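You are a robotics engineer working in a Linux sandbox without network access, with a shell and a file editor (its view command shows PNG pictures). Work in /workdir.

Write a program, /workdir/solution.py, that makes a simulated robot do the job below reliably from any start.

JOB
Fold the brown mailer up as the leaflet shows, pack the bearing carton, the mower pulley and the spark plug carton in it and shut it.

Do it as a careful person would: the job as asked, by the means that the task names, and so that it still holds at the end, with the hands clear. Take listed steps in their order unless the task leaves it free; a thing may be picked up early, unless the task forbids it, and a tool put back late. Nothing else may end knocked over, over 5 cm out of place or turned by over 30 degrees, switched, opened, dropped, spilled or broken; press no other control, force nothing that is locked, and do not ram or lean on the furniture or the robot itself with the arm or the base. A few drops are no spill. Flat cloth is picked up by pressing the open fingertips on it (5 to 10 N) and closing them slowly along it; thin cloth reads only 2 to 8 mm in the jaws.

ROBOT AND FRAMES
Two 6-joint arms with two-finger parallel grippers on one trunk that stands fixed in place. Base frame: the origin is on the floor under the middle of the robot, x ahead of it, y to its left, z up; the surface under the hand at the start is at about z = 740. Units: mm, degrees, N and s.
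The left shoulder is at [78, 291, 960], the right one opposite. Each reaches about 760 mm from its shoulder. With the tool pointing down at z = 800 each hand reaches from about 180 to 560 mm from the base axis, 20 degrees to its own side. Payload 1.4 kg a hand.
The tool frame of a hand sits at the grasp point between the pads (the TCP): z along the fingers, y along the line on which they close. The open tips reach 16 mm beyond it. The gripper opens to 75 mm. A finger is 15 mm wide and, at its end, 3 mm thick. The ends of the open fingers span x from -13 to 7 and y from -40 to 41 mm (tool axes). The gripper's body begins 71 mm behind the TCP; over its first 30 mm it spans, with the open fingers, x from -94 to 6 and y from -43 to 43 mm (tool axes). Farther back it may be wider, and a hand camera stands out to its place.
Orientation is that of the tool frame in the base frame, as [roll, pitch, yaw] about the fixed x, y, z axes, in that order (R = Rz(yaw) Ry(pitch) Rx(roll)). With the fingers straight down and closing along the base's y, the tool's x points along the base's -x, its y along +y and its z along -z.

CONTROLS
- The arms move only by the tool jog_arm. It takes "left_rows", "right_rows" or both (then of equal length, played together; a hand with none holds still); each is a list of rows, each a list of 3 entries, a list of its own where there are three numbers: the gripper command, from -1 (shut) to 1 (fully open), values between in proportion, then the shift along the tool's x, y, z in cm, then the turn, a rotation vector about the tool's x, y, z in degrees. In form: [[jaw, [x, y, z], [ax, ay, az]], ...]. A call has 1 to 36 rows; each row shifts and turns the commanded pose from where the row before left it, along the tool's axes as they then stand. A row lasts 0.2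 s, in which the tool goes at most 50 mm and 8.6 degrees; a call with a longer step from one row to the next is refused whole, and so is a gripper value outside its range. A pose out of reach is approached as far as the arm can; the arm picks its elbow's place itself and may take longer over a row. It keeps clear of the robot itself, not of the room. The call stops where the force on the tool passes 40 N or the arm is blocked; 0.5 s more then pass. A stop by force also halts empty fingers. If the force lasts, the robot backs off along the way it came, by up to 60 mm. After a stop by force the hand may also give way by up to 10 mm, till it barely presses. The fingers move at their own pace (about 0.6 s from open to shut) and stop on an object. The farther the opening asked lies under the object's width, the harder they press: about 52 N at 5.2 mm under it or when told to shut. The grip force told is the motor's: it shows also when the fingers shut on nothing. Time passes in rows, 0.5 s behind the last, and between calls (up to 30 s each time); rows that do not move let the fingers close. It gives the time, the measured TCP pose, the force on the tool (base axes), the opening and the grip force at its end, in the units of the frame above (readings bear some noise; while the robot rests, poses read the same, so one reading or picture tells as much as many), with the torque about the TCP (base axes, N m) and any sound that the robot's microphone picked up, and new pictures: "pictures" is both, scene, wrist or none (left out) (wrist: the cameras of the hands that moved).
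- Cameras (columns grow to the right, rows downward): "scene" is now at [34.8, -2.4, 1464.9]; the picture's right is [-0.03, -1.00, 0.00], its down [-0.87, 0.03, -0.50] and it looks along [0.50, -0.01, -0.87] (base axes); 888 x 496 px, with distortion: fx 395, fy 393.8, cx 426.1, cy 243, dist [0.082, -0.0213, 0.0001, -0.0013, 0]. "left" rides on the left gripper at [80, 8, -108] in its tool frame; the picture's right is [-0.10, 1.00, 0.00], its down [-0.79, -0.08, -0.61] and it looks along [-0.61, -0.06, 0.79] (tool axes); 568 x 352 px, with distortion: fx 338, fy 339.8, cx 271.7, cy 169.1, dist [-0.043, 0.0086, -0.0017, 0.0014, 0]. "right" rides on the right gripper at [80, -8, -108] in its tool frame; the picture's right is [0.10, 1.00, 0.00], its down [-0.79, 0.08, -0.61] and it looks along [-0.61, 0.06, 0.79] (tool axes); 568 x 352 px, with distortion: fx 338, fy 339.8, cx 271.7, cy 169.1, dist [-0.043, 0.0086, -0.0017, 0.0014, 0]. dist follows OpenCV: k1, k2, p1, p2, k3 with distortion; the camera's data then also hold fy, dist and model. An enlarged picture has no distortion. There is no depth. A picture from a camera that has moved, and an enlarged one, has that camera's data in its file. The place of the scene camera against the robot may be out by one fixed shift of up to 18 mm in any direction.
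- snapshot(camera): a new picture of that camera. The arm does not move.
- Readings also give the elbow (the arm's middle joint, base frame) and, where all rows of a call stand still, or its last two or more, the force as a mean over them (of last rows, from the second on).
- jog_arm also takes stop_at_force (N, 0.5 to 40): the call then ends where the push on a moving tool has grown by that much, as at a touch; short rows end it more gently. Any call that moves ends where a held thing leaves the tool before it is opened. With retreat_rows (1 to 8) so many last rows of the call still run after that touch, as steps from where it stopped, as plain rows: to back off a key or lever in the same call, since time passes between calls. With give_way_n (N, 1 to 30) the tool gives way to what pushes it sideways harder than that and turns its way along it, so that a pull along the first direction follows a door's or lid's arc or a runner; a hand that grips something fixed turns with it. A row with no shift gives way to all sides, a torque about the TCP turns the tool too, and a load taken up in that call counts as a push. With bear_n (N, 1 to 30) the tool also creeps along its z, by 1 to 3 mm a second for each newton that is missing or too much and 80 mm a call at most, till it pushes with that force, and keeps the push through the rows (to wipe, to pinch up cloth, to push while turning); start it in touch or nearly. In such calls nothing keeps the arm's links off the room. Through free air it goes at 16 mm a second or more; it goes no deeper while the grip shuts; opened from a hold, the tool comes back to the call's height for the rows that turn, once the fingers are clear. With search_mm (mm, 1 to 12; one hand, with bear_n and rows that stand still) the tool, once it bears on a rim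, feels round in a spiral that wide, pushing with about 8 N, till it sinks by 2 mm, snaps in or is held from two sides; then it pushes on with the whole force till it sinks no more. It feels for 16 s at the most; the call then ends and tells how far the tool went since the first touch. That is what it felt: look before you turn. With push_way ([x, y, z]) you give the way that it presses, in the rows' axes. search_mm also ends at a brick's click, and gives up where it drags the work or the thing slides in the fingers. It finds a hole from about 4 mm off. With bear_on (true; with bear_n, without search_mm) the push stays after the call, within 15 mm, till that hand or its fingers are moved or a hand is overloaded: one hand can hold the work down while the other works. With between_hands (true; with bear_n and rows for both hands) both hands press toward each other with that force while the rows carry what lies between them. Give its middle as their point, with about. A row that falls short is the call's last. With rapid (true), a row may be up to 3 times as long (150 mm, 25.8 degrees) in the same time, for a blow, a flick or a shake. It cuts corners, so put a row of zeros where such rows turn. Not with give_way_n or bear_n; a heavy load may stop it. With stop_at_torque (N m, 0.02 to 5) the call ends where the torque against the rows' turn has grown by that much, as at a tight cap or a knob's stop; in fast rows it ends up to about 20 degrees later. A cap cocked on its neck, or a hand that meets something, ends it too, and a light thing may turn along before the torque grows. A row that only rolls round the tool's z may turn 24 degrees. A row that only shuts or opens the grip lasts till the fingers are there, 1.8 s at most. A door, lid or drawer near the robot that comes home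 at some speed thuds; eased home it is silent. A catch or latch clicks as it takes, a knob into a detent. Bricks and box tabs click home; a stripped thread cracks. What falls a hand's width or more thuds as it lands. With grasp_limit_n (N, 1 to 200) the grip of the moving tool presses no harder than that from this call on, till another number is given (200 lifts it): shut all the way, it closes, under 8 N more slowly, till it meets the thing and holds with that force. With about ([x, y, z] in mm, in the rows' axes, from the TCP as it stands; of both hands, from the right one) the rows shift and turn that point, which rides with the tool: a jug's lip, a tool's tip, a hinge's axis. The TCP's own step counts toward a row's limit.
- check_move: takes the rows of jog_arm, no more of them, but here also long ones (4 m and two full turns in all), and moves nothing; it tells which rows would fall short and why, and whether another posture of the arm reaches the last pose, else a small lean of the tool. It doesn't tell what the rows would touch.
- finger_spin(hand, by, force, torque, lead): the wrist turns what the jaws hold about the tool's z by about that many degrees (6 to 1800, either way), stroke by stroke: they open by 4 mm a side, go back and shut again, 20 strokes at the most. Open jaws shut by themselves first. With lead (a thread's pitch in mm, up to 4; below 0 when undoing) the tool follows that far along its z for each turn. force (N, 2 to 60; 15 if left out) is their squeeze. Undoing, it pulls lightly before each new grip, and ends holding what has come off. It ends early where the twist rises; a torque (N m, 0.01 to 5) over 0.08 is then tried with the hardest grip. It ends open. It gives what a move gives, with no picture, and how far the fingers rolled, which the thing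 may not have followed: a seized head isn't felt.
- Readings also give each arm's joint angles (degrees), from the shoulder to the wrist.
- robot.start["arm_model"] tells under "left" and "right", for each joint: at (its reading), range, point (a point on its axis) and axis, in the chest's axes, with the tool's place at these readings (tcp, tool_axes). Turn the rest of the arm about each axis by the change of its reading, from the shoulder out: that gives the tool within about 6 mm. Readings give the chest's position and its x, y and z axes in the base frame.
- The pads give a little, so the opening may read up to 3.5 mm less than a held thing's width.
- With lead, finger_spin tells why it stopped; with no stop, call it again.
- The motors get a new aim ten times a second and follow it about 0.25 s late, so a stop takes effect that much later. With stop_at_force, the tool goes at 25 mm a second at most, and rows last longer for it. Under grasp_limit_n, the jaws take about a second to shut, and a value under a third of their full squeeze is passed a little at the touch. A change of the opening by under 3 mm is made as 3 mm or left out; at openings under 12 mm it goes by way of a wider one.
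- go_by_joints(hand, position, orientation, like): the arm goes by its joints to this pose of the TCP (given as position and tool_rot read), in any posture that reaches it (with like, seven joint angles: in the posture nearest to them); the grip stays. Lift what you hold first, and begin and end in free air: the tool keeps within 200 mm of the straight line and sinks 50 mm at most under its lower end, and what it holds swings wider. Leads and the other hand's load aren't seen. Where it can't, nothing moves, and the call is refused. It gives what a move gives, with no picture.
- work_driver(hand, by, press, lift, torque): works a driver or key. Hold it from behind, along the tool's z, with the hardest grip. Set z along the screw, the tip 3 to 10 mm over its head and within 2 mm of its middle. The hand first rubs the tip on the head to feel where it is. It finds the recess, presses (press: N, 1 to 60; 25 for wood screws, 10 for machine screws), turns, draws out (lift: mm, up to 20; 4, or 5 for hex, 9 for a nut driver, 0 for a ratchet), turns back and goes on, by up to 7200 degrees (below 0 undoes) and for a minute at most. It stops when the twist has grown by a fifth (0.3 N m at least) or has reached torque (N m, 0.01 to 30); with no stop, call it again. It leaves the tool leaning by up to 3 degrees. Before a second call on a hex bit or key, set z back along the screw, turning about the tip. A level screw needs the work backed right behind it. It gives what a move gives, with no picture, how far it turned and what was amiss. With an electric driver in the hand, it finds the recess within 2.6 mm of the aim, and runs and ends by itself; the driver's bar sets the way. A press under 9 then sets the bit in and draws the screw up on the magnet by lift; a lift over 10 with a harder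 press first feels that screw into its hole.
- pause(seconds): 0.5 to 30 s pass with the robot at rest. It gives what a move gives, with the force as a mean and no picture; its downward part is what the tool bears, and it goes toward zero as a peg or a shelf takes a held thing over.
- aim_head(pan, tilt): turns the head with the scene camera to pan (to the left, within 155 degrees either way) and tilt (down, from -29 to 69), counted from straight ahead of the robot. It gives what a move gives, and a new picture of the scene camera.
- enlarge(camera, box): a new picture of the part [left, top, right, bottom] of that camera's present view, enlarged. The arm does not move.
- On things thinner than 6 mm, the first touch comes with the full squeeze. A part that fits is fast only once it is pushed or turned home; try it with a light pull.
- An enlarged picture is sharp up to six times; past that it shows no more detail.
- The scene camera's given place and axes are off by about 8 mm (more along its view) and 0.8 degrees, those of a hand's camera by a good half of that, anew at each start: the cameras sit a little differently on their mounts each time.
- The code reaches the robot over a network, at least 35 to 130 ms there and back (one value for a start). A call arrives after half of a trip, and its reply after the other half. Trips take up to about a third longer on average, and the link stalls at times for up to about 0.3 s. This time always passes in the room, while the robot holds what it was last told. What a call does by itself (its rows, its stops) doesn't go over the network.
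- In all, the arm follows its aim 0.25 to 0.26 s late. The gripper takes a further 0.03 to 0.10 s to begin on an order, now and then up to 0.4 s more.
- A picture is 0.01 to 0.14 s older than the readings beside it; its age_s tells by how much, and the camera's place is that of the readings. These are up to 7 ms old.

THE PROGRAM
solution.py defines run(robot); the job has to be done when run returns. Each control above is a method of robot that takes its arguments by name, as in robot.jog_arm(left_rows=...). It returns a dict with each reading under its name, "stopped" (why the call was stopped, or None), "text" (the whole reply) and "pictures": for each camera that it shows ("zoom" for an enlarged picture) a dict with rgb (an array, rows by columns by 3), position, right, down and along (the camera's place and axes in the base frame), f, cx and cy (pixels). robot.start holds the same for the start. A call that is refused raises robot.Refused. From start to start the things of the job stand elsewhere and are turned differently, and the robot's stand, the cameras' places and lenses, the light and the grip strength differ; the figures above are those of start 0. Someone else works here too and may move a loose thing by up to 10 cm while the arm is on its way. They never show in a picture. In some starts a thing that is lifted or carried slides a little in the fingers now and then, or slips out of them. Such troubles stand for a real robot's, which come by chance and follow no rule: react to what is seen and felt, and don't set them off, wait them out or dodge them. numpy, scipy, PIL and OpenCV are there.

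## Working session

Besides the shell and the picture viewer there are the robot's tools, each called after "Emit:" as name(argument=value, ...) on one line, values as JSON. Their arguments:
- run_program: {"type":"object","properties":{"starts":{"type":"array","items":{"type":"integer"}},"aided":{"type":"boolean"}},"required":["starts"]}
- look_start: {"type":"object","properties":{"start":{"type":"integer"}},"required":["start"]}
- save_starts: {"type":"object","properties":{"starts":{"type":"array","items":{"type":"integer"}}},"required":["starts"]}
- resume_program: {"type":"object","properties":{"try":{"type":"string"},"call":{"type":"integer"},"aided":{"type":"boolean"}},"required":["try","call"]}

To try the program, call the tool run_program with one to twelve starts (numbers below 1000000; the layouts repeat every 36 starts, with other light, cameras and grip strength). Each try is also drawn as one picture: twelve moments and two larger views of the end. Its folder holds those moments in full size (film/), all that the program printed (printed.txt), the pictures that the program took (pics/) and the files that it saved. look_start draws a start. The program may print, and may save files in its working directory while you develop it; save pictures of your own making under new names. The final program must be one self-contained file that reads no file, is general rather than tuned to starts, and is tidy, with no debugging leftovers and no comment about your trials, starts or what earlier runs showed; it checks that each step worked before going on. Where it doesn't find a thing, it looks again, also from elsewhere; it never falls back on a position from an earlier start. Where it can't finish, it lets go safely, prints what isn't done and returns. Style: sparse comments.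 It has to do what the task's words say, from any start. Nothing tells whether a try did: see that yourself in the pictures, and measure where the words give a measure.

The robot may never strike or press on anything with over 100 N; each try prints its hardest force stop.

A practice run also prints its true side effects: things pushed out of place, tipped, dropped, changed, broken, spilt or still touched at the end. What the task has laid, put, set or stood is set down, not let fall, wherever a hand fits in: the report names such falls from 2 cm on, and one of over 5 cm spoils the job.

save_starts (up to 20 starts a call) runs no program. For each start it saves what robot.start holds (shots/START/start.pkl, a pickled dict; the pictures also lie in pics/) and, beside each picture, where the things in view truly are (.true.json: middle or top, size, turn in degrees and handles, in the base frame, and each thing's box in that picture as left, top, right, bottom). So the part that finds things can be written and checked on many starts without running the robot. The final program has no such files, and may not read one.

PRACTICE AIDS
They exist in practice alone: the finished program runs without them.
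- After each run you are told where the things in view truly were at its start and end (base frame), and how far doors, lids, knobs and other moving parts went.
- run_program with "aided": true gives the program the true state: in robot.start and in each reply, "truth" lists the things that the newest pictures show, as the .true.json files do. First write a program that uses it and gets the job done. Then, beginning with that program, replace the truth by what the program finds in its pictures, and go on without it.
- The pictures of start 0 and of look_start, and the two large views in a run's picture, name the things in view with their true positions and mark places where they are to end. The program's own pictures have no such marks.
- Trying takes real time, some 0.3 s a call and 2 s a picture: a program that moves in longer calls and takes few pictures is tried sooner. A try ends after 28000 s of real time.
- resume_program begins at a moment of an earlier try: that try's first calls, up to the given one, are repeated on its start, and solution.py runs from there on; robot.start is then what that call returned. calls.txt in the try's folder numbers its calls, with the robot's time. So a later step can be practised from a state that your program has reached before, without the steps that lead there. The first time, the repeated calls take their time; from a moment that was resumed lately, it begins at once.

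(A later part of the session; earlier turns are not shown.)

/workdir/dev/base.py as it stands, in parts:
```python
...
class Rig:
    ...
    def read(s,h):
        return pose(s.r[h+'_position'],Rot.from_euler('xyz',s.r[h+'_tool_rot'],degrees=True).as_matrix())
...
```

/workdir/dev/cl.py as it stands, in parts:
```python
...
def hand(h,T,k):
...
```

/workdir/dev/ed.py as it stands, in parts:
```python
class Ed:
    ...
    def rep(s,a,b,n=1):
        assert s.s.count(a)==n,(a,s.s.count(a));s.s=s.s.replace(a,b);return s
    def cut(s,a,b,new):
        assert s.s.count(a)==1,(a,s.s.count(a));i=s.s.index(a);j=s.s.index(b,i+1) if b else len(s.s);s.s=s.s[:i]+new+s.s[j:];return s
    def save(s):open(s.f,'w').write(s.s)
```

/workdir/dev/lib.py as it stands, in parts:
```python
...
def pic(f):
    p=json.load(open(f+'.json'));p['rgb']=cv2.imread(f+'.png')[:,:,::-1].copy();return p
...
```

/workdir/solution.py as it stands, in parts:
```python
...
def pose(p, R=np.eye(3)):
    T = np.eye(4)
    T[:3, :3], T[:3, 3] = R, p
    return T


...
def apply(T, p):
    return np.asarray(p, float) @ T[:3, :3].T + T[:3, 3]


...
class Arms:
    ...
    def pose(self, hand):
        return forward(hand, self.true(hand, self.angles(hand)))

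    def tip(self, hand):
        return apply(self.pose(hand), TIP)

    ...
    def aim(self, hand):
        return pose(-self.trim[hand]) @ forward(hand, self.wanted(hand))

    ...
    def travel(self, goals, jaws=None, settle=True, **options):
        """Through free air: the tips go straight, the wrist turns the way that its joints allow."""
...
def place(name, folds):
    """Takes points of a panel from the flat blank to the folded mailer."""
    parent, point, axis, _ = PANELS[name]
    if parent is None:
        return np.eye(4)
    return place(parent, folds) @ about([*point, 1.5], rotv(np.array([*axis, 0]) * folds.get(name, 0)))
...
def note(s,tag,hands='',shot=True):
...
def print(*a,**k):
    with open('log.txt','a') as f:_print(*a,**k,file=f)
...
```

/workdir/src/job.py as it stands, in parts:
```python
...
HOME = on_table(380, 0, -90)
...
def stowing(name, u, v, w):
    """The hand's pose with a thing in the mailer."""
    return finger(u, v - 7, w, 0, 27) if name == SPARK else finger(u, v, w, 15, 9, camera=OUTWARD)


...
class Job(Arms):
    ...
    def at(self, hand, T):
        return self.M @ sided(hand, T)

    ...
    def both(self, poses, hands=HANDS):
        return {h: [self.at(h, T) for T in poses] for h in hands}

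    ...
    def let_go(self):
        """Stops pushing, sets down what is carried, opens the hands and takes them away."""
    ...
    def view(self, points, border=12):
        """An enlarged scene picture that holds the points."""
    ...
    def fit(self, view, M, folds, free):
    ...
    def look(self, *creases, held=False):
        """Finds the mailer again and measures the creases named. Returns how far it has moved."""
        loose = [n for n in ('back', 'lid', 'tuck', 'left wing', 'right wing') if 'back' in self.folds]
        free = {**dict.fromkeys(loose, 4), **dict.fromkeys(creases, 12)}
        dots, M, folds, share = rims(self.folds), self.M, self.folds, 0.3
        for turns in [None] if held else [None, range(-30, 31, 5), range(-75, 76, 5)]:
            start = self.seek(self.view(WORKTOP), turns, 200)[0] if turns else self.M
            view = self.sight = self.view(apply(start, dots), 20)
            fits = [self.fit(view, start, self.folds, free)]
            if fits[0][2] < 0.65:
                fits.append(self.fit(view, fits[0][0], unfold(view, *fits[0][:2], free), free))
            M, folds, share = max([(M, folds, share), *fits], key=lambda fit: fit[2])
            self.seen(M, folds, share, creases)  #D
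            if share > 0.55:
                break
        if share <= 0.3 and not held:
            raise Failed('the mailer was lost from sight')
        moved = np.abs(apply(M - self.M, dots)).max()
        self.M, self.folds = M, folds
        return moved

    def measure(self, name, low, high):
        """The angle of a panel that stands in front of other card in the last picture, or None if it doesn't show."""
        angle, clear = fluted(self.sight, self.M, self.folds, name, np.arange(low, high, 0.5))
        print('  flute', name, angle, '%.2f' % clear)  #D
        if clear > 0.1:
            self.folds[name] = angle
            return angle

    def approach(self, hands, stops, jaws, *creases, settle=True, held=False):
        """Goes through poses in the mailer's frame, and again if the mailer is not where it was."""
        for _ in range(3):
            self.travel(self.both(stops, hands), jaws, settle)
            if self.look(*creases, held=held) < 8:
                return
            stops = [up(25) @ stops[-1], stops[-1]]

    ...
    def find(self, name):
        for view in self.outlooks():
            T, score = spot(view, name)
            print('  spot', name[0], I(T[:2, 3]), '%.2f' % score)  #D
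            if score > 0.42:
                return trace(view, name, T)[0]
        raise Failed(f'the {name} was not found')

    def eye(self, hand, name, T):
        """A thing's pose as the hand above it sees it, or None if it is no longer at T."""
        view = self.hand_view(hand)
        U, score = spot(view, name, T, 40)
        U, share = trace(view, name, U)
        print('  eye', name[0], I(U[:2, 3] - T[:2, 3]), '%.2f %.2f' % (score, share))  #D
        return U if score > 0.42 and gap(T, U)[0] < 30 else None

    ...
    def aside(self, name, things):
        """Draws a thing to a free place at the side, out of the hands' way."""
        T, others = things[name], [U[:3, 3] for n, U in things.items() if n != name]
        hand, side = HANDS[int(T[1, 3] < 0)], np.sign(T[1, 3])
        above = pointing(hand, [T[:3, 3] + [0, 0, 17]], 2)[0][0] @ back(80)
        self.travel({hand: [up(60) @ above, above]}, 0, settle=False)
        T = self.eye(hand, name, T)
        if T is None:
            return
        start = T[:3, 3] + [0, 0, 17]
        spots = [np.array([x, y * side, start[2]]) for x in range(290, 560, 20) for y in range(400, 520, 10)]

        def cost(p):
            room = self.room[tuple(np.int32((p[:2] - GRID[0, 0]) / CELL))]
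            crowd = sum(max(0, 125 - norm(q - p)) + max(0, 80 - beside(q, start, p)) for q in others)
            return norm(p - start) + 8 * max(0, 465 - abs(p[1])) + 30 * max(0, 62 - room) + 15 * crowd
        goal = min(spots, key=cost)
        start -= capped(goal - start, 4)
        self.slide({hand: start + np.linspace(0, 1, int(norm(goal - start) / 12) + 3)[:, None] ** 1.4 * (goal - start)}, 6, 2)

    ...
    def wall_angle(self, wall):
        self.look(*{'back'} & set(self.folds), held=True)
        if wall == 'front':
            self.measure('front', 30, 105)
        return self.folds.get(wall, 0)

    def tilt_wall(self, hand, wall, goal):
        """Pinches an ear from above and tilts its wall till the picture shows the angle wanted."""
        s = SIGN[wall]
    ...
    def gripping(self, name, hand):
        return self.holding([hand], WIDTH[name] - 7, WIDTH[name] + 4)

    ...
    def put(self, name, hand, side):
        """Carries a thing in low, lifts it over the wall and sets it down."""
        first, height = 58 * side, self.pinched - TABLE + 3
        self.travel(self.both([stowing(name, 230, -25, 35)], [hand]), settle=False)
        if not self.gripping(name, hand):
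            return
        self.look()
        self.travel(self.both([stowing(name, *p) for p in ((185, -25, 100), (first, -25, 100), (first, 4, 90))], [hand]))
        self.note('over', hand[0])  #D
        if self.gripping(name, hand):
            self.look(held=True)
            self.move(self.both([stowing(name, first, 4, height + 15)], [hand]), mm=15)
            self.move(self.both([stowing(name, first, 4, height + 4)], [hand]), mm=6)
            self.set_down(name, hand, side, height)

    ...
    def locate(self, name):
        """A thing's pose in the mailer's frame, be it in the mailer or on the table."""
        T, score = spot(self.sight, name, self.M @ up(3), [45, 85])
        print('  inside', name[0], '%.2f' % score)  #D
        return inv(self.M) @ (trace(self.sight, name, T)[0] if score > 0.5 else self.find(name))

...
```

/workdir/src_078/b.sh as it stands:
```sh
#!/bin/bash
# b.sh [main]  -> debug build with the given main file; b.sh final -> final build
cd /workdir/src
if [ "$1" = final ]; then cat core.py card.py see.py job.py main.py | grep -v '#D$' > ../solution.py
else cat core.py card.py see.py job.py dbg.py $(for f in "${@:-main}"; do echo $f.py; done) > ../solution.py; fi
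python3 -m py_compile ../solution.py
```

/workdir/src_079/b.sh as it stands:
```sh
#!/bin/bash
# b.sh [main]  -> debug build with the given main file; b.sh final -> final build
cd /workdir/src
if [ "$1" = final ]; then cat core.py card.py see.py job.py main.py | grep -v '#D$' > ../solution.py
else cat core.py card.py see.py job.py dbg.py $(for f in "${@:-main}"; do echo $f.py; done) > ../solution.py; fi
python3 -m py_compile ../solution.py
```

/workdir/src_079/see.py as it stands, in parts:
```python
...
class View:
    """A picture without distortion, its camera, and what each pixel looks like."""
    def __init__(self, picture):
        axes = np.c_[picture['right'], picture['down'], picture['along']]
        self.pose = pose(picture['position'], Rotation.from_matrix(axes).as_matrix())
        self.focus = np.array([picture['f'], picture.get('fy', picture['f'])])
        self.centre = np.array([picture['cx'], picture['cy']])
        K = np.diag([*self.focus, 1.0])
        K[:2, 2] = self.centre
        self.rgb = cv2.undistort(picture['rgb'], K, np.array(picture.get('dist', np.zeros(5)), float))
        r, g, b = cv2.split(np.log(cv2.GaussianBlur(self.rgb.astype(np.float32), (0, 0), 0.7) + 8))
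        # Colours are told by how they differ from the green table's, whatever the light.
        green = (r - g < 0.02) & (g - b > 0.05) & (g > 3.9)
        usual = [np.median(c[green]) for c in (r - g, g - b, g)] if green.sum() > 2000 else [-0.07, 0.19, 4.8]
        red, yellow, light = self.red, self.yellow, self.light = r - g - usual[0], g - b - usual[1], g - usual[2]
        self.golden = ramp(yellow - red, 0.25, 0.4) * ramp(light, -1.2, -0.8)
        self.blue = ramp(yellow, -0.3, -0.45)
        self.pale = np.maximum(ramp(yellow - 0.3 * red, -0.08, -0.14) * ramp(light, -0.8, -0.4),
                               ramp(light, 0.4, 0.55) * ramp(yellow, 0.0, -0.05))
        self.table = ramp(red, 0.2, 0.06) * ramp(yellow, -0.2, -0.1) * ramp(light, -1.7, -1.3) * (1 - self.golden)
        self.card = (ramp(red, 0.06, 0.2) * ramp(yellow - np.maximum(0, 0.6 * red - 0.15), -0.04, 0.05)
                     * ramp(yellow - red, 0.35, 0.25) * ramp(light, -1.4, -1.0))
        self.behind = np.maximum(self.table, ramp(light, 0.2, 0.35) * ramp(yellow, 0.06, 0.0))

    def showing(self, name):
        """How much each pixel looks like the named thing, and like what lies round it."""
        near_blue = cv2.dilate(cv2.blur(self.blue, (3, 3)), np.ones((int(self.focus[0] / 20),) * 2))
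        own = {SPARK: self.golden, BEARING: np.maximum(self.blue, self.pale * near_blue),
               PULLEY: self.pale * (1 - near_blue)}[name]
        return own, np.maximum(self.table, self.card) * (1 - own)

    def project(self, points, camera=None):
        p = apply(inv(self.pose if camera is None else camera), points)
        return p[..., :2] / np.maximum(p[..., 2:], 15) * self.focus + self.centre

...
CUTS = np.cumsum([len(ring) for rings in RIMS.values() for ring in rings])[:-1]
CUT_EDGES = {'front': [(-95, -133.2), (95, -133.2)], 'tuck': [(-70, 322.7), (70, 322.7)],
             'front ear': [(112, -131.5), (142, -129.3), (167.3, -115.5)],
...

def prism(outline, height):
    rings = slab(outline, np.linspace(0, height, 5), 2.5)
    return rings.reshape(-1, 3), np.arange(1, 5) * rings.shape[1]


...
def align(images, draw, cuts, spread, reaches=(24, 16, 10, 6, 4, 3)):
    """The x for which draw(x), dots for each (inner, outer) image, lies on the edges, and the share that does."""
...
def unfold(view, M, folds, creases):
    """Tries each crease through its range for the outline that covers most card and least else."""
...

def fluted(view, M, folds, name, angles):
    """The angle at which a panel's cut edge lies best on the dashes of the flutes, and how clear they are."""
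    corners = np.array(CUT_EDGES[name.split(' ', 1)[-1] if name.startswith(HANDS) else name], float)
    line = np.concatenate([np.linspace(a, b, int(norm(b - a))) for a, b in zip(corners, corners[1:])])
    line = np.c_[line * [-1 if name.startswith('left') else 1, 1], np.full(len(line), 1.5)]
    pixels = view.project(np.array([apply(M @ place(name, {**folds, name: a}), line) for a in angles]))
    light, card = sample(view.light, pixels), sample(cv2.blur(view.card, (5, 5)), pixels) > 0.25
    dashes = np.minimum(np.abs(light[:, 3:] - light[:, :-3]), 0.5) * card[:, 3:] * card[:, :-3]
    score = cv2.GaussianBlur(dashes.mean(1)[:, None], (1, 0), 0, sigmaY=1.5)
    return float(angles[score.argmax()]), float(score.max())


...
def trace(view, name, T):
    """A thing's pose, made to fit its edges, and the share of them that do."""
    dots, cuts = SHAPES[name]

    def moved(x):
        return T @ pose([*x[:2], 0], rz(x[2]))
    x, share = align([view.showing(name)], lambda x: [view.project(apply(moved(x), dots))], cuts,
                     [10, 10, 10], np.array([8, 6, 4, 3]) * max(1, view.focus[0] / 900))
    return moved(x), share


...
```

```bash
cd /workdir; python3 - <<'E'
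exec(open('/workdir/dev/ed.py').read())
e=Ed('see.py')
e.cut("        green = (r - g < 0.02)","        red, yellow, light = self.red","""        green, hue = (np.abs(g - b - 0.24) < 0.21) & (r - g < 0.18) & (g > 3.9), r - 1.5 * g + 0.5 * b
        usual = [-0.07, 0.19, 4.8]
        if green.sum() > 2000:
            green &= hue < np.percentile(hue[green], 10) + 0.08
            usual = [np.median(c[green]) for c in (r - g, g - b, g)]
""")
e.rep("red, yellow, light = self.red, self.yellow, self.light = r - g - usual[0], g - b - usual[1], g - usual[2]\n",
      "red, yellow, light = r - g - usual[0], g - b - usual[1], g - usual[2]\n        self.light = light\n")
e.cut("CUT_EDGES = ","\n\ndef prism","")
e.cut("def fluted(","    light, card = sample",'''def fluted(view, M, angles):
    """The angle at which the front wall's cut edge lies best on the dashes of the flutes, and how clear they are."""
    line = np.linspace([-95, -133.2, 1.5], [95, -133.2, 1.5], 190)
    pixels = view.project(np.array([apply(M @ place('front', {'front': a}), line) for a in angles]))
''')
e.save()
e=Ed('job.py')
e.rep("""            if fits[0][2] < 0.65:
                fits.append(self.fit(view, fits[0][0], unfold(view, *fits[0][:2], free), free))
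            M, folds, share = max([(M, folds, share), *fits], key=lambda fit: fit[2])
""","""            if creases and fits[0][2] < 0.65:
                fits.append(self.fit(view, fits[0][0], unfold(view, *fits[0][:2], creases), free))
            best = max(fits, key=lambda fit: fit[2])
            if best[2] > share + (0.1 if turns else 0):
                M, folds, share = best
""")
e.cut("    def measure(self","    def approach(","")
e.rep("""        if wall == 'front':
            self.measure('front', 30, 105)
""","""        if wall == 'front':
            angle, clear = fluted(self.sight, self.M, np.arange(30, 105, 0.5))
            print('  flute', angle, '%.2f' % clear)  #D
            if clear > 0.1:
                self.folds[wall] = angle
""")
e.rep("""        self.travel(self.both([stowing(name, 230, -25, 35)], [hand]), settle=False)
""","""        clear_of_chest = pose([max(0, 375 - self.tip(hand)[0]), 0, 0]) @ self.aim(hand)
        self.travel({hand: [clear_of_chest, self.at(hand, stowing(name, 230, -25, 35))]}, settle=False)
""")
e.rep("""        self.travel(self.both([stowing(name, *p) for p in ((185, -25, 100), (first, -25, 100), (first, 4, 90))], [hand]))
        self.note('over', hand[0])  #D
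        if self.gripping(name, hand):
""","""        way = [stowing(name, *p) for p in ((185, -25, 100), (first, -25, 100), (first, 4, 90))]
        if not self.travel(self.both(way, [hand])):
            return self.let_go()
        self.note('over', hand[0])  #D
        if self.gripping(name, hand):
""")
e.rep("for x in range(290, 560, 20)","for x in range(310, 560, 20)")
e.save()
E
src/b.sh final; python3 - <<'E'
import ast,re,collections
s=open('/workdir/solution.py').read();t=ast.parse(s)
words=collections.Counter(re.findall(r'[A-Za-z_]\w*',s))
for n in ast.walk(t):
    if isinstance(n,ast.FunctionDef) and words[n.name]<2:print('unused def',n.name)
    if isinstance(n,ast.FunctionDef):
        names=collections.Counter(x.id for x in ast.walk(n) if isinstance(x,ast.Name) and isinstance(x.ctx,ast.Load))
        for a in n.args.args:
            if not names[a.arg] and a.arg!='self':print('unused arg',n.name,a.arg)
        for x in ast.walk(n):
            if isinstance(x,ast.Name) and isinstance(x.ctx,ast.Store) and not names[x.id] and x.id!='_':print('unused var',n.name,x.id)
    if isinstance(n,ast.Attribute) and isinstance(n.ctx,ast.Store) and len(re.findall(r'\.'+n.attr+r'\b',s))<2:print('unused attr',n.attr)
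for n in t.body:
    if isinstance(n,ast.Assign):
        for x in ast.walk(n.targets[0]):
            if isinstance(x,ast.Name) and words[x.id]<2:print('unused',x.id)
print(len(s.split('\n')),max(map(len,s.split('\n'))))
E
```

```text
unused def run
unused var eye share
1523 132
```

```bash
cd /workdir; python3 - <<'E'
exec(open('/workdir/dev/ed.py').read())
e=Ed('see.py')
e.rep('''    """A thing's pose, made to fit its edges, and the share of them that do."""''','''    """A thing's pose, made to fit its edges."""''')
e.rep("    x, share = align([view.showing(name)], lambda x: [view.project(apply(moved(x), dots))], cuts,\n                     [10","    x, _ = align([view.showing(name)], lambda x: [view.project(apply(moved(x), dots))], cuts,\n                 [10")
e.rep("    return moved(x), share\n","    return moved(x)\n")
e.save()
e=Ed('job.py')
e.rep("return trace(view, name, T)[0]","return trace(view, name, T)")
e.rep("U, share = trace(view, name, U)","U = trace(view, name, U)")
e.rep("'%.2f %.2f' % (score, share))  #D\n        return U","'%.2f' % score)  #D\n        return U")
e.rep("trace(self.sight, name, T)[0]","trace(self.sight, name, T)")
e.save()
E
grep -n 'trace(' src/job.py; src/b.sh main all; cat > /tmp/t.py <<'E'
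exec(open('/workdir/dev/lib.py').read())
import glob
v=View(pic(sorted(glob.glob('/workdir/runs/079_start51/pics/*right.png'))[-1][:-4]));print(v.table.mean(),v.card.mean(),v.pale.mean())
print(fluted(v,HOME,np.arange(30,105,.5)))
E
python3 /tmp/t.py
```

```text
249:                return trace(view, name, T)
256:        U = trace(view, name, U)
746:        return inv(self.M) @ (trace(self.sight, name, T) if score > 0.5 else self.find(name))
0.5746212 0.2374879 0.04851004
(30.0, 0.0)
```

Emit:
run_program(starts=[51,55,72,73,74,75,77,80,83,84,85,90], aided=true)

```text
start 51: the program ran to its end; ended at 1090 s after 733 calls; force stops 1, the hardest at 40 N; side effects: none; picture: runs/080_start51/film.png
truly, at the start (base frame, mm): brown mailer middle [438.0, 21.0, 741.0], turned -59.0 degrees; bearing carton middle [467.0, 273.0, 748.0], turned 169.0 degrees; brown mailer inside top [441.0, 23.0, 743.0], turned -59.0 degrees; mower pulley middle [386.0, -269.0, 748.0], turned 143.0 degrees; spark plug carton middle [412.0, 408.0, 749.0], turned 97.0 degrees; brown mailer front wall middle [352.0, -30.0, 741.0], turned to 0.0 degrees (shut 90.0, open 0.0); brown mailer left front ear middle [284.0, 86.0, 741.0], turned to -0.0 degrees (shut 90.0, open 0.0); brown mailer left inner wall middle [328.0, 206.0, 741.0], turned to 0.0 degrees (shut 90.0, open 0.0); brown mailer left wall top middle [346.0, 174.0, 741.0], turned to 0.0 degrees (shut 90.0, open 0.0); brown mailer right front ear middle [422.0, -146.0, 741.0], turned to -0.0 degrees (shut 90.0, open 0.0); brown mailer left outer wall middle [365.0, 143.0, 741.0], turned to 0.0 degrees (shut 90.0, open 0.0); brown mailer left back ear middle [454.0, 187.0, 741.0], turned to 0.0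 degrees (shut 90.0, open 0.0); brown mailer right outer wall middle [510.0, -101.0, 741.0], turned to 0.0 degrees (shut 90.0, open 0.0); brown mailer right wall top middle [529.0, -133.0, 741.0], turned to 0.0 degrees (shut 90.0, open 0.0); brown mailer back wall middle [524.0, 72.0, 741.0], turned to -0.0 degrees (shut 90.0, open 0.0); brown mailer left lid wing middle [547.0, 228.0, 741.0], turned to 0.0 degrees (shut 90.0, open 0.0)
truly, at the end (base frame, mm): brown mailer middle [423.0, -16.0, 741.0], turned -84.0 degrees; bearing carton middle [426.0, 31.0, 751.0], turned 96.0 degrees; brown mailer right wall top middle [433.0, -121.0, 808.0], turned to 92.5 degrees (shut 90.0, open 0.0); brown mailer left wall top middle [412.0, 89.0, 808.0], turned to 94.0 degrees (shut 90.0, open 0.0); brown mailer right front ear middle [397.0, -124.0, 774.0], turned to 89.6 degrees (shut 90.0, open 0.0); brown mailer right outer wall middle [434.0, -124.0, 775.0], turned to 89.6 degrees (shut 90.0, open 0.0); brown mailer right inner wall middle [433.0, -117.0, 775.0], turned to 86.9 degrees (shut 90.0, open 0.0); brown mailer left outer wall middle [412.0, 92.0, 775.0], turned to 89.6 degrees (shut 90.0, open 0.0); brown mailer right lid wing middle [432.0, -107.0, 782.0], turned to 102.8 degrees (shut 90.0, open 0.0); brown mailer left front ear middle [375.0, 85.0, 774.0], turned to 89.6 degrees (shut 90.0, open 0.0); brown mailer left inner wall middle [412.0, 85.0, 775.0], turned to 85.3 degrees (shut 90.0, open 0.0); brown mailer left lid wing middle [413.0, 75.0, 782.0], turned to 103.2 degrees (shut 90.0, open 0.0); brown mailer lid middle [423.0, -16.0, 806.0], turned to 90.9 degrees (shut 90.0, open 0.0); brown mailer front wall middle [356.0, -23.0, 775.0],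 turned to 89.2 degrees (shut 90.0, open 0.0); brown mailer tuck flap middle [359.0, -22.0, 774.0], turned to 88.7 degrees (shut 90.0, open 0.0); brown mailer back wall middle [488.0, -9.0, 775.0], turned to 91.1 degrees (shut 90.0, open 0.0)
truly, parts that move: brown mailer front wall turns from 90 (shut) to 0 (open) degrees: 0 at the start, -2.1 to 150.4 on the way, 89.2 at the end; brown mailer left front ear turns from 90 (shut) to 0 (open) degrees: -0 at the start, -31.9 to 150.3 on the way, 89.6 at the end; brown mailer left inner wall turns from 90 (shut) to 0 (open) degrees: 0 at the start, -0.4 to 105.2 on the way, 85.3 at the end; brown mailer left wall top turns from 90 (shut) to 0 (open) degrees: 0 at the start, -0.4 to 99.7 on the way, 94 at the end; brown mailer right front ear turns from 90 (shut) to 0 (open) degrees: -0 at the start, -34.3 to 149.8 on the way, 89.6 at the end; brown mailer left outer wall turns from 90 (shut) to 0 (open) degrees: 0 at the start, -4.9 to 90.4 on the way, 89.6 at the end; brown mailer left back ear turns from 90 (shut) to 0 (open) degrees: 0 at the start, -32 to 146 on the way, 89.6 at the end; brown mailer right outer wall turns from 90 (shut) to 0 (open) degrees: 0 at the start, -3.7 to 90.4 on the way, 89.6 at the end
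DONE

start 55: the program ran to its end; ended at 1077 s after 686 calls; force stops 0; side effects: none; picture: runs/080_start55/film.png
truly, at the start (base frame, mm): brown mailer middle [328.0, 70.0, 741.0], turned -69.0 degrees; bearing carton middle [535.0, 364.0, 748.0], turned -177.0 degrees; brown mailer inside top [332.0, 72.0, 743.0], turned -69.0 degrees; mower pulley middle [418.0, -434.0, 748.0], turned 130.0 degrees; spark plug carton middle [281.0, 415.0, 749.0], turned 180.0 degrees; brown mailer right front ear middle [286.0, -92.0, 741.0], turned to -0.0 degrees (shut 90.0, open 0.0); brown mailer right outer wall middle [380.0, -62.0, 741.0], turned to 0.0 degrees (shut 90.0, open 0.0); brown mailer right wall top middle [394.0, -96.0, 741.0], turned to 0.0 degrees (shut 90.0, open 0.0); brown mailer right inner wall middle [407.0, -130.0, 741.0], turned to 0.0 degrees (shut 90.0, open 0.0); brown mailer left inner wall middle [250.0, 270.0, 741.0], turned to 0.0 degrees (shut 90.0, open 0.0); brown mailer left back ear middle [371.0, 232.0, 741.0], turned to 0.0 degrees (shut 90.0, open 0.0); brown mailer front wall middle [236.0, 34.0, 741.0], turned to 0.0 degrees (shut 90.0, open 0.0); brown mailer left wall top middle [263.0, 237.0, 741.0], turned to 0.0 degrees (shut 90.0, open 0.0); brown mailer left outer wall middle [276.0, 202.0, 741.0], turned to 0.0 degrees (shut 90.0, open 0.0); brown mailer right back ear middle [470.0, -19.0, 741.0], turned to 0.0 degrees (shut 90.0, open 0.0); brown mailer left lid wing middle [470.0, 257.0, 741.0], turned to 0.0 degrees (shut 90.0, open 0.0)
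truly, at the end (base frame, mm): brown mailer middle [398.0, -12.0, 741.0], turned -89.0 degrees; bearing carton middle [403.0, 35.0, 751.0], turned 91.0 degrees; brown mailer right wall top middle [401.0, -117.0, 809.0], turned to 90.3 degrees (shut 90.0, open 0.0); brown mailer left wall top middle [395.0, 93.0, 809.0], turned to 89.7 degrees (shut 90.0, open 0.0); brown mailer right front ear middle [364.0, -118.0, 774.0], turned to 89.6 degrees (shut 90.0, open 0.0); brown mailer right outer wall middle [401.0, -120.0, 775.0], turned to 89.6 degrees (shut 90.0, open 0.0); brown mailer right inner wall middle [401.0, -113.0, 775.0], turned to 89.1 degrees (shut 90.0, open 0.0); brown mailer right lid wing middle [400.0, -103.0, 782.0], turned to 102.8 degrees (shut 90.0, open 0.0); brown mailer left front ear middle [359.0, 92.0, 774.0], turned to 89.6 degrees (shut 90.0, open 0.0); brown mailer left outer wall middle [395.0, 97.0, 775.0], turned to 89.6 degrees (shut 90.0, open 0.0); brown mailer left inner wall middle [395.0, 90.0, 776.0], turned to 89.6 degrees (shut 90.0, open 0.0); brown mailer left lid wing middle [396.0, 79.0, 782.0], turned to 103.2 degrees (shut 90.0, open 0.0); brown mailer lid middle [398.0, -12.0, 806.0], turned to 90.9 degrees (shut 90.0, open 0.0); brown mailer front wall middle [331.0, -14.0, 775.0], turned to 89.2 degrees (shut 90.0, open 0.0); brown mailer tuck flap middle [334.0, -13.0, 774.0], turned to 88.7 degrees (shut 90.0, open 0.0); brown mailer back wall middle [464.0, -10.0, 775.0], turned to 91.1 degrees (shut 90.0, open 0.0)
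truly, parts that move: brown mailer right front ear turns from 90 (shut) to 0 (open) degrees: -0 at the start, -34.2 to 150.3 on the way, 89.6 at the end; brown mailer right outer wall turns from 90 (shut) to 0 (open) degrees: 0 at the start, -0.5 to 90.4 on the way, 89.6 at the end; brown mailer right wall top turns from 90 (shut) to 0 (open) degrees: 0 at the start, -0.1 to 99.3 on the way, 90.3 at the end; brown mailer right inner wall turns from 90 (shut) to 0 (open) degrees: 0 at the start, 0 to 109.2 on the way, 89.1 at the end; brown mailer left inner wall turns from 90 (shut) to 0 (open) degrees: 0 at the start, 0 to 109.5 on the way, 89.6 at the end; brown mailer left back ear turns from 90 (shut) to 0 (open) degrees: 0 at the start, -32.7 to 146.5 on the way, 89.6 at the end; brown mailer front wall turns from 90 (shut) to 0 (open) degrees: 0 at the start, -3.2 to 150.6 on the way, 89.2 at the end; brown mailer left wall top turns from 90 (shut) to 0 (open) degrees: 0 at the start, -0.1 to 99.7 on the way, 89.7 at the end
DONE

start 72: the program ran to its end; ended at 1018 s after 691 calls; force stops 0; side effects: none; picture: runs/080_start72/film.png
truly, at the start (base frame, mm): brown mailer middle [388.0, -12.0, 741.0], turned -94.0 degrees; bearing carton middle [376.0, 309.0, 748.0], turned 115.0 degrees; brown mailer inside top [392.0, -12.0, 743.0], turned -94.0 degrees; mower pulley middle [463.0, -324.0, 748.0], turned 122.0 degrees; spark plug carton middle [600.0, 239.0, 749.0], turned 174.0 degrees; brown mailer left inner wall middle [403.0, 203.0, 741.0], turned to 0.0 degrees (shut 90.0, open 0.0); brown mailer left wall top middle [400.0, 166.0, 741.0], turned to 0.0 degrees (shut 90.0, open 0.0); brown mailer left front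 ear middle [298.0, 129.0, 741.0], turned to -0.0 degrees (shut 90.0, open 0.0); brown mailer left outer wall middle [397.0, 130.0, 741.0], turned to 0.0 degrees (shut 90.0, open 0.0); brown mailer front wall middle [288.0, -5.0, 741.0], turned to 0.0 degrees (shut 90.0, open 0.0); brown mailer left back ear middle [495.0, 116.0, 741.0], turned to 0.0 degrees (shut 90.0, open 0.0); brown mailer right front ear middle [280.0, -140.0, 741.0], turned to -0.0 degrees (shut 90.0, open 0.0); brown mailer right outer wall middle [378.0, -154.0, 741.0], turned to 0.0 degrees (shut 90.0, open 0.0); brown mailer right wall top middle [375.0, -190.0, 741.0], turned to 0.0 degrees (shut 90.0, open 0.0); brown mailer right inner wall middle [373.0, -227.0, 741.0], turned to 0.0 degrees (shut 90.0, open 0.0); brown mailer back wall middle [487.0, -19.0, 741.0], turned to -0.0 degrees (shut 90.0, open 0.0)
truly, at the end (base frame, mm): brown mailer middle [416.0, -12.0, 741.0], turned -85.0 degrees; bearing carton middle [417.0, 31.0, 751.0], turned 95.0 degrees; mower pulley middle [422.0, -54.0, 751.0], turned -160.0 degrees; brown mailer right wall top middle [425.0, -117.0, 809.0], turned to 87.4 degrees (shut 90.0, open 0.0); brown mailer left wall top middle [406.0, 93.0, 808.0], turned to 92.9 degrees (shut 90.0, open 0.0); brown mailer right front ear middle [389.0, -120.0, 774.0], turned to 89.6 degrees (shut 90.0, open 0.0); brown mailer left outer wall middle [405.0, 96.0, 775.0], turned to 89.6 degrees (shut 90.0, open 0.0); brown mailer right outer wall middle [426.0, -120.0, 775.0], turned to 89.6 degrees (shut 90.0, open 0.0); brown mailer left front ear middle [369.0, 89.0, 774.0], turned to 89.6 degrees (shut 90.0, open 0.0); brown mailer right inner wall middle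 [425.0, -113.0, 776.0], turned to 92.0 degrees (shut 90.0, open 0.0); brown mailer left inner wall middle [406.0, 89.0, 775.0], turned to 86.5 degrees (shut 90.0, open 0.0); brown mailer right lid wing middle [424.0, -103.0, 782.0], turned to 102.8 degrees (shut 90.0, open 0.0); brown mailer left lid wing middle [407.0, 79.0, 782.0], turned to 103.2 degrees (shut 90.0, open 0.0); brown mailer lid middle [416.0, -12.0, 806.0], turned to 90.9 degrees (shut 90.0, open 0.0); brown mailer front wall middle [349.0, -18.0, 775.0], turned to 89.2 degrees (shut 90.0, open 0.0); brown mailer tuck flap middle [352.0, -18.0, 774.0], turned to 88.7 degrees (shut 90.0, open 0.0)
truly, parts that move: brown mailer left inner wall turns from 90 (shut) to 0 (open) degrees: 0 at the start, 0 to 110.5 on the way, 86.5 at the end; brown mailer left wall top turns from 90 (shut) to 0 (open) degrees: 0 at the start, -0.1 to 99.5 on the way, 92.9 at the end; brown mailer left front ear turns from 90 (shut) to 0 (open) degrees: -0 at the start, -32.2 to 150.4 on the way, 89.6 at the end; brown mailer left outer wall turns from 90 (shut) to 0 (open) degrees: 0 at the start, -4.8 to 90.4 on the way, 89.6 at the end; brown mailer front wall turns from 90 (shut) to 0 (open) degrees: 0 at the start, -2.4 to 150.6 on the way, 89.2 at the end; brown mailer left back ear turns from 90 (shut) to 0 (open) degrees: 0 at the start, -32.4 to 147.7 on the way, 90 at the end; brown mailer right front ear turns from 90 (shut) to 0 (open) degrees: -0 at the start, -35.3 to 150.3 on the way, 89.6 at the end; brown mailer right outer wall turns from 90 (shut) to 0 (open) degrees: 0 at the start, -1.3 to 90.4 on the way, 89.6 at the end
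DONE

start 73: the program ran to its end; ended at 1162 s after 728 calls; force stops 0; side effects: none; picture: runs/080_start73/film.png
truly, at the start (base frame, mm): brown mailer middle [429.0, 109.0, 741.0], turned 107.0 degrees; bearing carton middle [343.0, 512.0, 748.0], turned -20.0 degrees; brown mailer inside top [425.0, 108.0, 743.0], turned 107.0 degrees; mower pulley middle [234.0, -258.0, 748.0], turned 72.0 degrees; spark plug carton middle [298.0, 371.0, 749.0], turned 16.0 degrees; brown mailer right back ear middle [294.0, 208.0, 741.0], turned to 0.0 degrees (shut 90.0, open 0.0); brown mailer right inner wall middle [365.0, 314.0, 741.0], turned to 0.0 degrees (shut 90.0, open 0.0); brown mailer right wall top middle [376.0, 280.0, 741.0], turned to 0.0 degrees (shut 90.0, open 0.0); brown mailer right outer wall middle [387.0, 244.0, 741.0], turned to 0.0 degrees (shut 90.0, open 0.0); brown mailer right lid wing middle [202.0, 166.0, 741.0], turned to 0.0 degrees (shut 90.0, open 0.0); brown mailer right front ear middle [483.0, 267.0, 741.0], turned to -0.0 degrees (shut 90.0, open 0.0); brown mailer back wall middle [333.0, 79.0, 741.0], turned to -0.0 degrees (shut 90.0, open 0.0); brown mailer lid middle [239.0, 50.0, 741.0], turned to -0.0 degrees (shut 90.0, open 0.0); brown mailer front wall middle [524.0, 138.0, 741.0], turned to 0.0 degrees (shut 90.0, open 0.0); brown mailer tuck flap middle [149.0, 22.0, 741.0], turned to -0.0 degrees (shut 90.0, open 0.0); brown mailer left lid wing middle [274.0, -67.0, 741.0], turned to 0.0 degrees (shut 90.0, open 0.0)
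truly, at the end (base frame, mm): brown mailer middle [407.0, -5.0, 741.0], turned -84.0 degrees; bearing carton middle [410.0, 41.0, 751.0], turned -84.0 degrees; brown mailer right wall top middle [418.0, -110.0, 809.0], turned to 90.4 degrees (shut 90.0, open 0.0); brown mailer left wall top middle [396.0, 100.0, 808.0], turned to 93.7 degrees (shut 90.0, open 0.0); brown mailer right front ear middle [381.0, -113.0, 774.0], turned to 89.6 degrees (shut 90.0, open 0.0); brown mailer right outer wall middle [418.0, -113.0, 775.0], turned to 89.6 degrees (shut 90.0, open 0.0); brown mailer right inner wall middle [417.0, -106.0, 775.0], turned to 89.0 degrees (shut 90.0, open 0.0); brown mailer left outer wall middle [396.0, 103.0, 775.0], turned to 89.6 degrees (shut 90.0, open 0.0); brown mailer right lid wing middle [416.0, -96.0, 782.0], turned to 102.8 degrees (shut 90.0, open 0.0); brown mailer left front ear middle [360.0, 96.0, 774.0], turned to 89.6 degrees (shut 90.0, open 0.0); brown mailer left inner wall middle [397.0, 96.0, 775.0], turned to 85.7 degrees (shut 90.0, open 0.0); brown mailer left lid wing middle [398.0, 86.0, 782.0], turned to 103.2 degrees (shut 90.0, open 0.0); brown mailer lid middle [407.0, -5.0, 806.0], turned to 90.9 degrees (shut 90.0, open 0.0); brown mailer front wall middle [340.0, -12.0, 775.0], turned to 89.2 degrees (shut 90.0, open 0.0); brown mailer tuck flap middle [343.0, -12.0, 774.0], turned to 88.7 degrees (shut 90.0, open 0.0); brown mailer back wall middle [472.0, 2.0, 775.0], turned to 91.1 degrees (shut 90.0, open 0.0)
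truly, parts that move: brown mailer right back ear turns from 90 (shut) to 0 (open) degrees: 0 at the start, -32.8 to 146.9 on the way, 89.6 at the end; brown mailer right inner wall turns from 90 (shut) to 0 (open) degrees: 0 at the start, 0 to 109.8 on the way, 89 at the end; brown mailer right wall top turns from 90 (shut) to 0 (open) degrees: 0 at the start, -0.1 to 99.5 on the way, 90.4 at the end; brown mailer right outer wall turns from 90 (shut) to 0 (open) degrees: 0 at the start, -0.3 to 90.4 on the way, 89.6 at the end; brown mailer right lid wing turns from 90 (shut) to 0 (open) degrees: 0 at the start, -28.7 to 172 on the way, 102.8 at the end; brown mailer right front ear turns from 90 (shut) to 0 (open) degrees: -0 at the start, -33.7 to 150.9 on the way, 89.6 at the end; brown mailer back wall turns from 90 (shut) to 0 (open) degrees: -0 at the start, -0.7 to 127.7 on the way, 91.1 at the end; brown mailer lid turns from 90 (shut) to 0 (open) degrees: -0 at the start, -5.3 to 90.9 on the way, 90.9 at the end
DONE

start 74: the program ran to its end; ended at 1005 s after 673 calls; force stops 0; side effects: none; picture: runs/080_start74/film.png
truly, at the start (base frame, mm): brown mailer middle [371.0, -79.0, 741.0], turned -80.0 degrees; bearing carton middle [492.0, 233.0, 748.0], turned -120.0 degrees; brown mailer inside top [375.0, -79.0, 743.0], turned -80.0 degrees; mower pulley middle [397.0, -492.0, 748.0], turned -57.0 degrees; spark plug carton middle [383.0, 245.0, 749.0], turned 13.0 degrees; brown mailer right outer wall middle [396.0, -219.0, 741.0], turned to 0.0 degrees (shut 90.0, open 0.0); brown mailer right front ear middle [297.0, -229.0, 741.0], turned to -0.0 degrees (shut 90.0, open 0.0); brown mailer right wall top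 middle [402.0, -256.0, 741.0], turned to 0.0 degrees (shut 90.0, open 0.0); brown mailer front wall middle [273.0, -96.0, 741.0], turned to 0.0 degrees (shut 90.0, open 0.0); brown mailer right inner wall middle [408.0, -291.0, 741.0], turned to 0.0 degrees (shut 90.0, open 0.0); brown mailer right back ear middle [492.0, -195.0, 741.0], turned to 0.0 degrees (shut 90.0, open 0.0); brown mailer left front ear middle [251.0, 37.0, 741.0], turned to -0.0 degrees (shut 90.0, open 0.0); brown mailer back wall middle [470.0, -62.0, 741.0], turned to -0.0 degrees (shut 90.0, open 0.0); brown mailer left wall top middle [341.0, 97.0, 741.0], turned to 0.0 degrees (shut 90.0, open 0.0); brown mailer left outer wall middle [347.0, 61.0, 741.0], turned to 0.0 degrees (shut 90.0, open 0.0); brown mailer left inner wall middle [335.0, 133.0, 741.0], turned to 0.0 degrees (shut 90.0, open 0.0)
truly, at the end (base frame, mm): brown mailer middle [397.0, 15.0, 741.0], turned -79.0 degrees; bearing carton middle [392.0, 59.0, 751.0], turned -169.0 degrees; brown mailer left wall top middle [377.0, 118.0, 809.0], turned to 84.9 degrees (shut 90.0, open 0.0); brown mailer left outer wall middle [377.0, 121.0, 775.0], turned to 89.6 degrees (shut 90.0, open 0.0); brown mailer left inner wall middle [378.0, 114.0, 776.0], turned to 94.4 degrees (shut 90.0, open 0.0); brown mailer left front ear middle [341.0, 111.0, 774.0], turned to 89.6 degrees (shut 90.0, open 0.0); brown mailer left lid wing middle [380.0, 104.0, 782.0], turned to 103.2 degrees (shut 90.0, open 0.0); brown mailer right wall top middle [416.0, -89.0, 808.0], turned to 90.8 degrees (shut 90.0, open 0.0); brown mailer right front ear middle [380.0, -96.0, 774.0], turned to 89.6 degrees (shut 90.0, open 0.0); brown mailer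 right outer wall middle [417.0, -92.0, 775.0], turned to 89.6 degrees (shut 90.0, open 0.0); brown mailer right inner wall middle [415.0, -85.0, 775.0], turned to 88.6 degrees (shut 90.0, open 0.0); brown mailer right lid wing middle [413.0, -75.0, 782.0], turned to 103.1 degrees (shut 90.0, open 0.0); brown mailer lid middle [397.0, 15.0, 806.0], turned to 90.9 degrees (shut 90.0, open 0.0); brown mailer tuck flap middle [334.0, 3.0, 774.0], turned to 88.7 degrees (shut 90.0, open 0.0); brown mailer front wall middle [331.0, 2.0, 775.0], turned to 89.2 degrees (shut 90.0, open 0.0); brown mailer back wall middle [461.0, 27.0, 775.0], turned to 91.1 degrees (shut 90.0, open 0.0)
truly, parts that move: brown mailer right outer wall turns from 90 (shut) to 0 (open) degrees: 0 at the start, -2.5 to 90.4 on the way, 89.6 at the end; brown mailer right front ear turns from 90 (shut) to 0 (open) degrees: -0 at the start, -34 to 151.3 on the way, 89.6 at the end; brown mailer right wall top turns from 90 (shut) to 0 (open) degrees: 0 at the start, -0.1 to 99.4 on the way, 90.8 at the end; brown mailer front wall turns from 90 (shut) to 0 (open) degrees: 0 at the start, -2.5 to 150.4 on the way, 89.2 at the end; brown mailer right inner wall turns from 90 (shut) to 0 (open) degrees: 0 at the start, 0 to 110.3 on the way, 88.6 at the end; brown mailer right back ear turns from 90 (shut) to 0 (open) degrees: 0 at the start, -32.1 to 143.9 on the way, 89.6 at the end; brown mailer left front ear turns from 90 (shut) to 0 (open) degrees: -0 at the start, -32.5 to 151.2 on the way, 89.6 at the end; brown mailer back wall turns from 90 (shut) to 0 (open) degrees: -0 at the start, -1.8 to 128.2 on the way, 91.1 at the end
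DONE

start 75: the program ran to its end; ended at 1040 s after 686 calls; force stops 0; side effects: none; picture: runs/080_start75/film.png
truly, at the start (base frame, mm): brown mailer middle [335.0, 138.0, 741.0], turned -98.0 degrees; bearing carton middle [560.0, 487.0, 748.0], turned 74.0 degrees; brown mailer inside top [339.0, 138.0, 743.0], turned -98.0 degrees; mower pulley middle [289.0, -176.0, 748.0], turned 104.0 degrees; spark plug carton middle [519.0, 373.0, 749.0], turned 127.0 degrees; brown mailer right outer wall middle [315.0, -2.0, 741.0], turned to 0.0 degrees (shut 90.0, open 0.0); brown mailer right front ear middle [219.0, 18.0, 741.0], turned to -0.0 degrees (shut 90.0, open 0.0); brown mailer right wall top middle [310.0, -39.0, 741.0], turned to 0.0 degrees (shut 90.0, open 0.0); brown mailer right inner wall middle [305.0, -75.0, 741.0], turned to 0.0 degrees (shut 90.0, open 0.0); brown mailer right back ear middle [414.0, -9.0, 741.0], turned to 0.0 degrees (shut 90.0, open 0.0); brown mailer front wall middle [237.0, 152.0, 741.0], turned to 0.0 degrees (shut 90.0, open 0.0); brown mailer back wall middle [435.0, 124.0, 741.0], turned to -0.0 degrees (shut 90.0, open 0.0); brown mailer right lid wing middle [516.0, -11.0, 741.0], turned to 0.0 degrees (shut 90.0, open 0.0); brown mailer left front ear middle [257.0, 286.0, 741.0], turned to -0.0 degrees (shut 90.0, open 0.0); brown mailer lid middle [532.0, 110.0, 741.0], turned to -0.0 degrees (shut 90.0, open 0.0); brown mailer left outer wall middle [355.0, 279.0, 741.0], turned to 0.0 degrees (shut 90.0, open 0.0)
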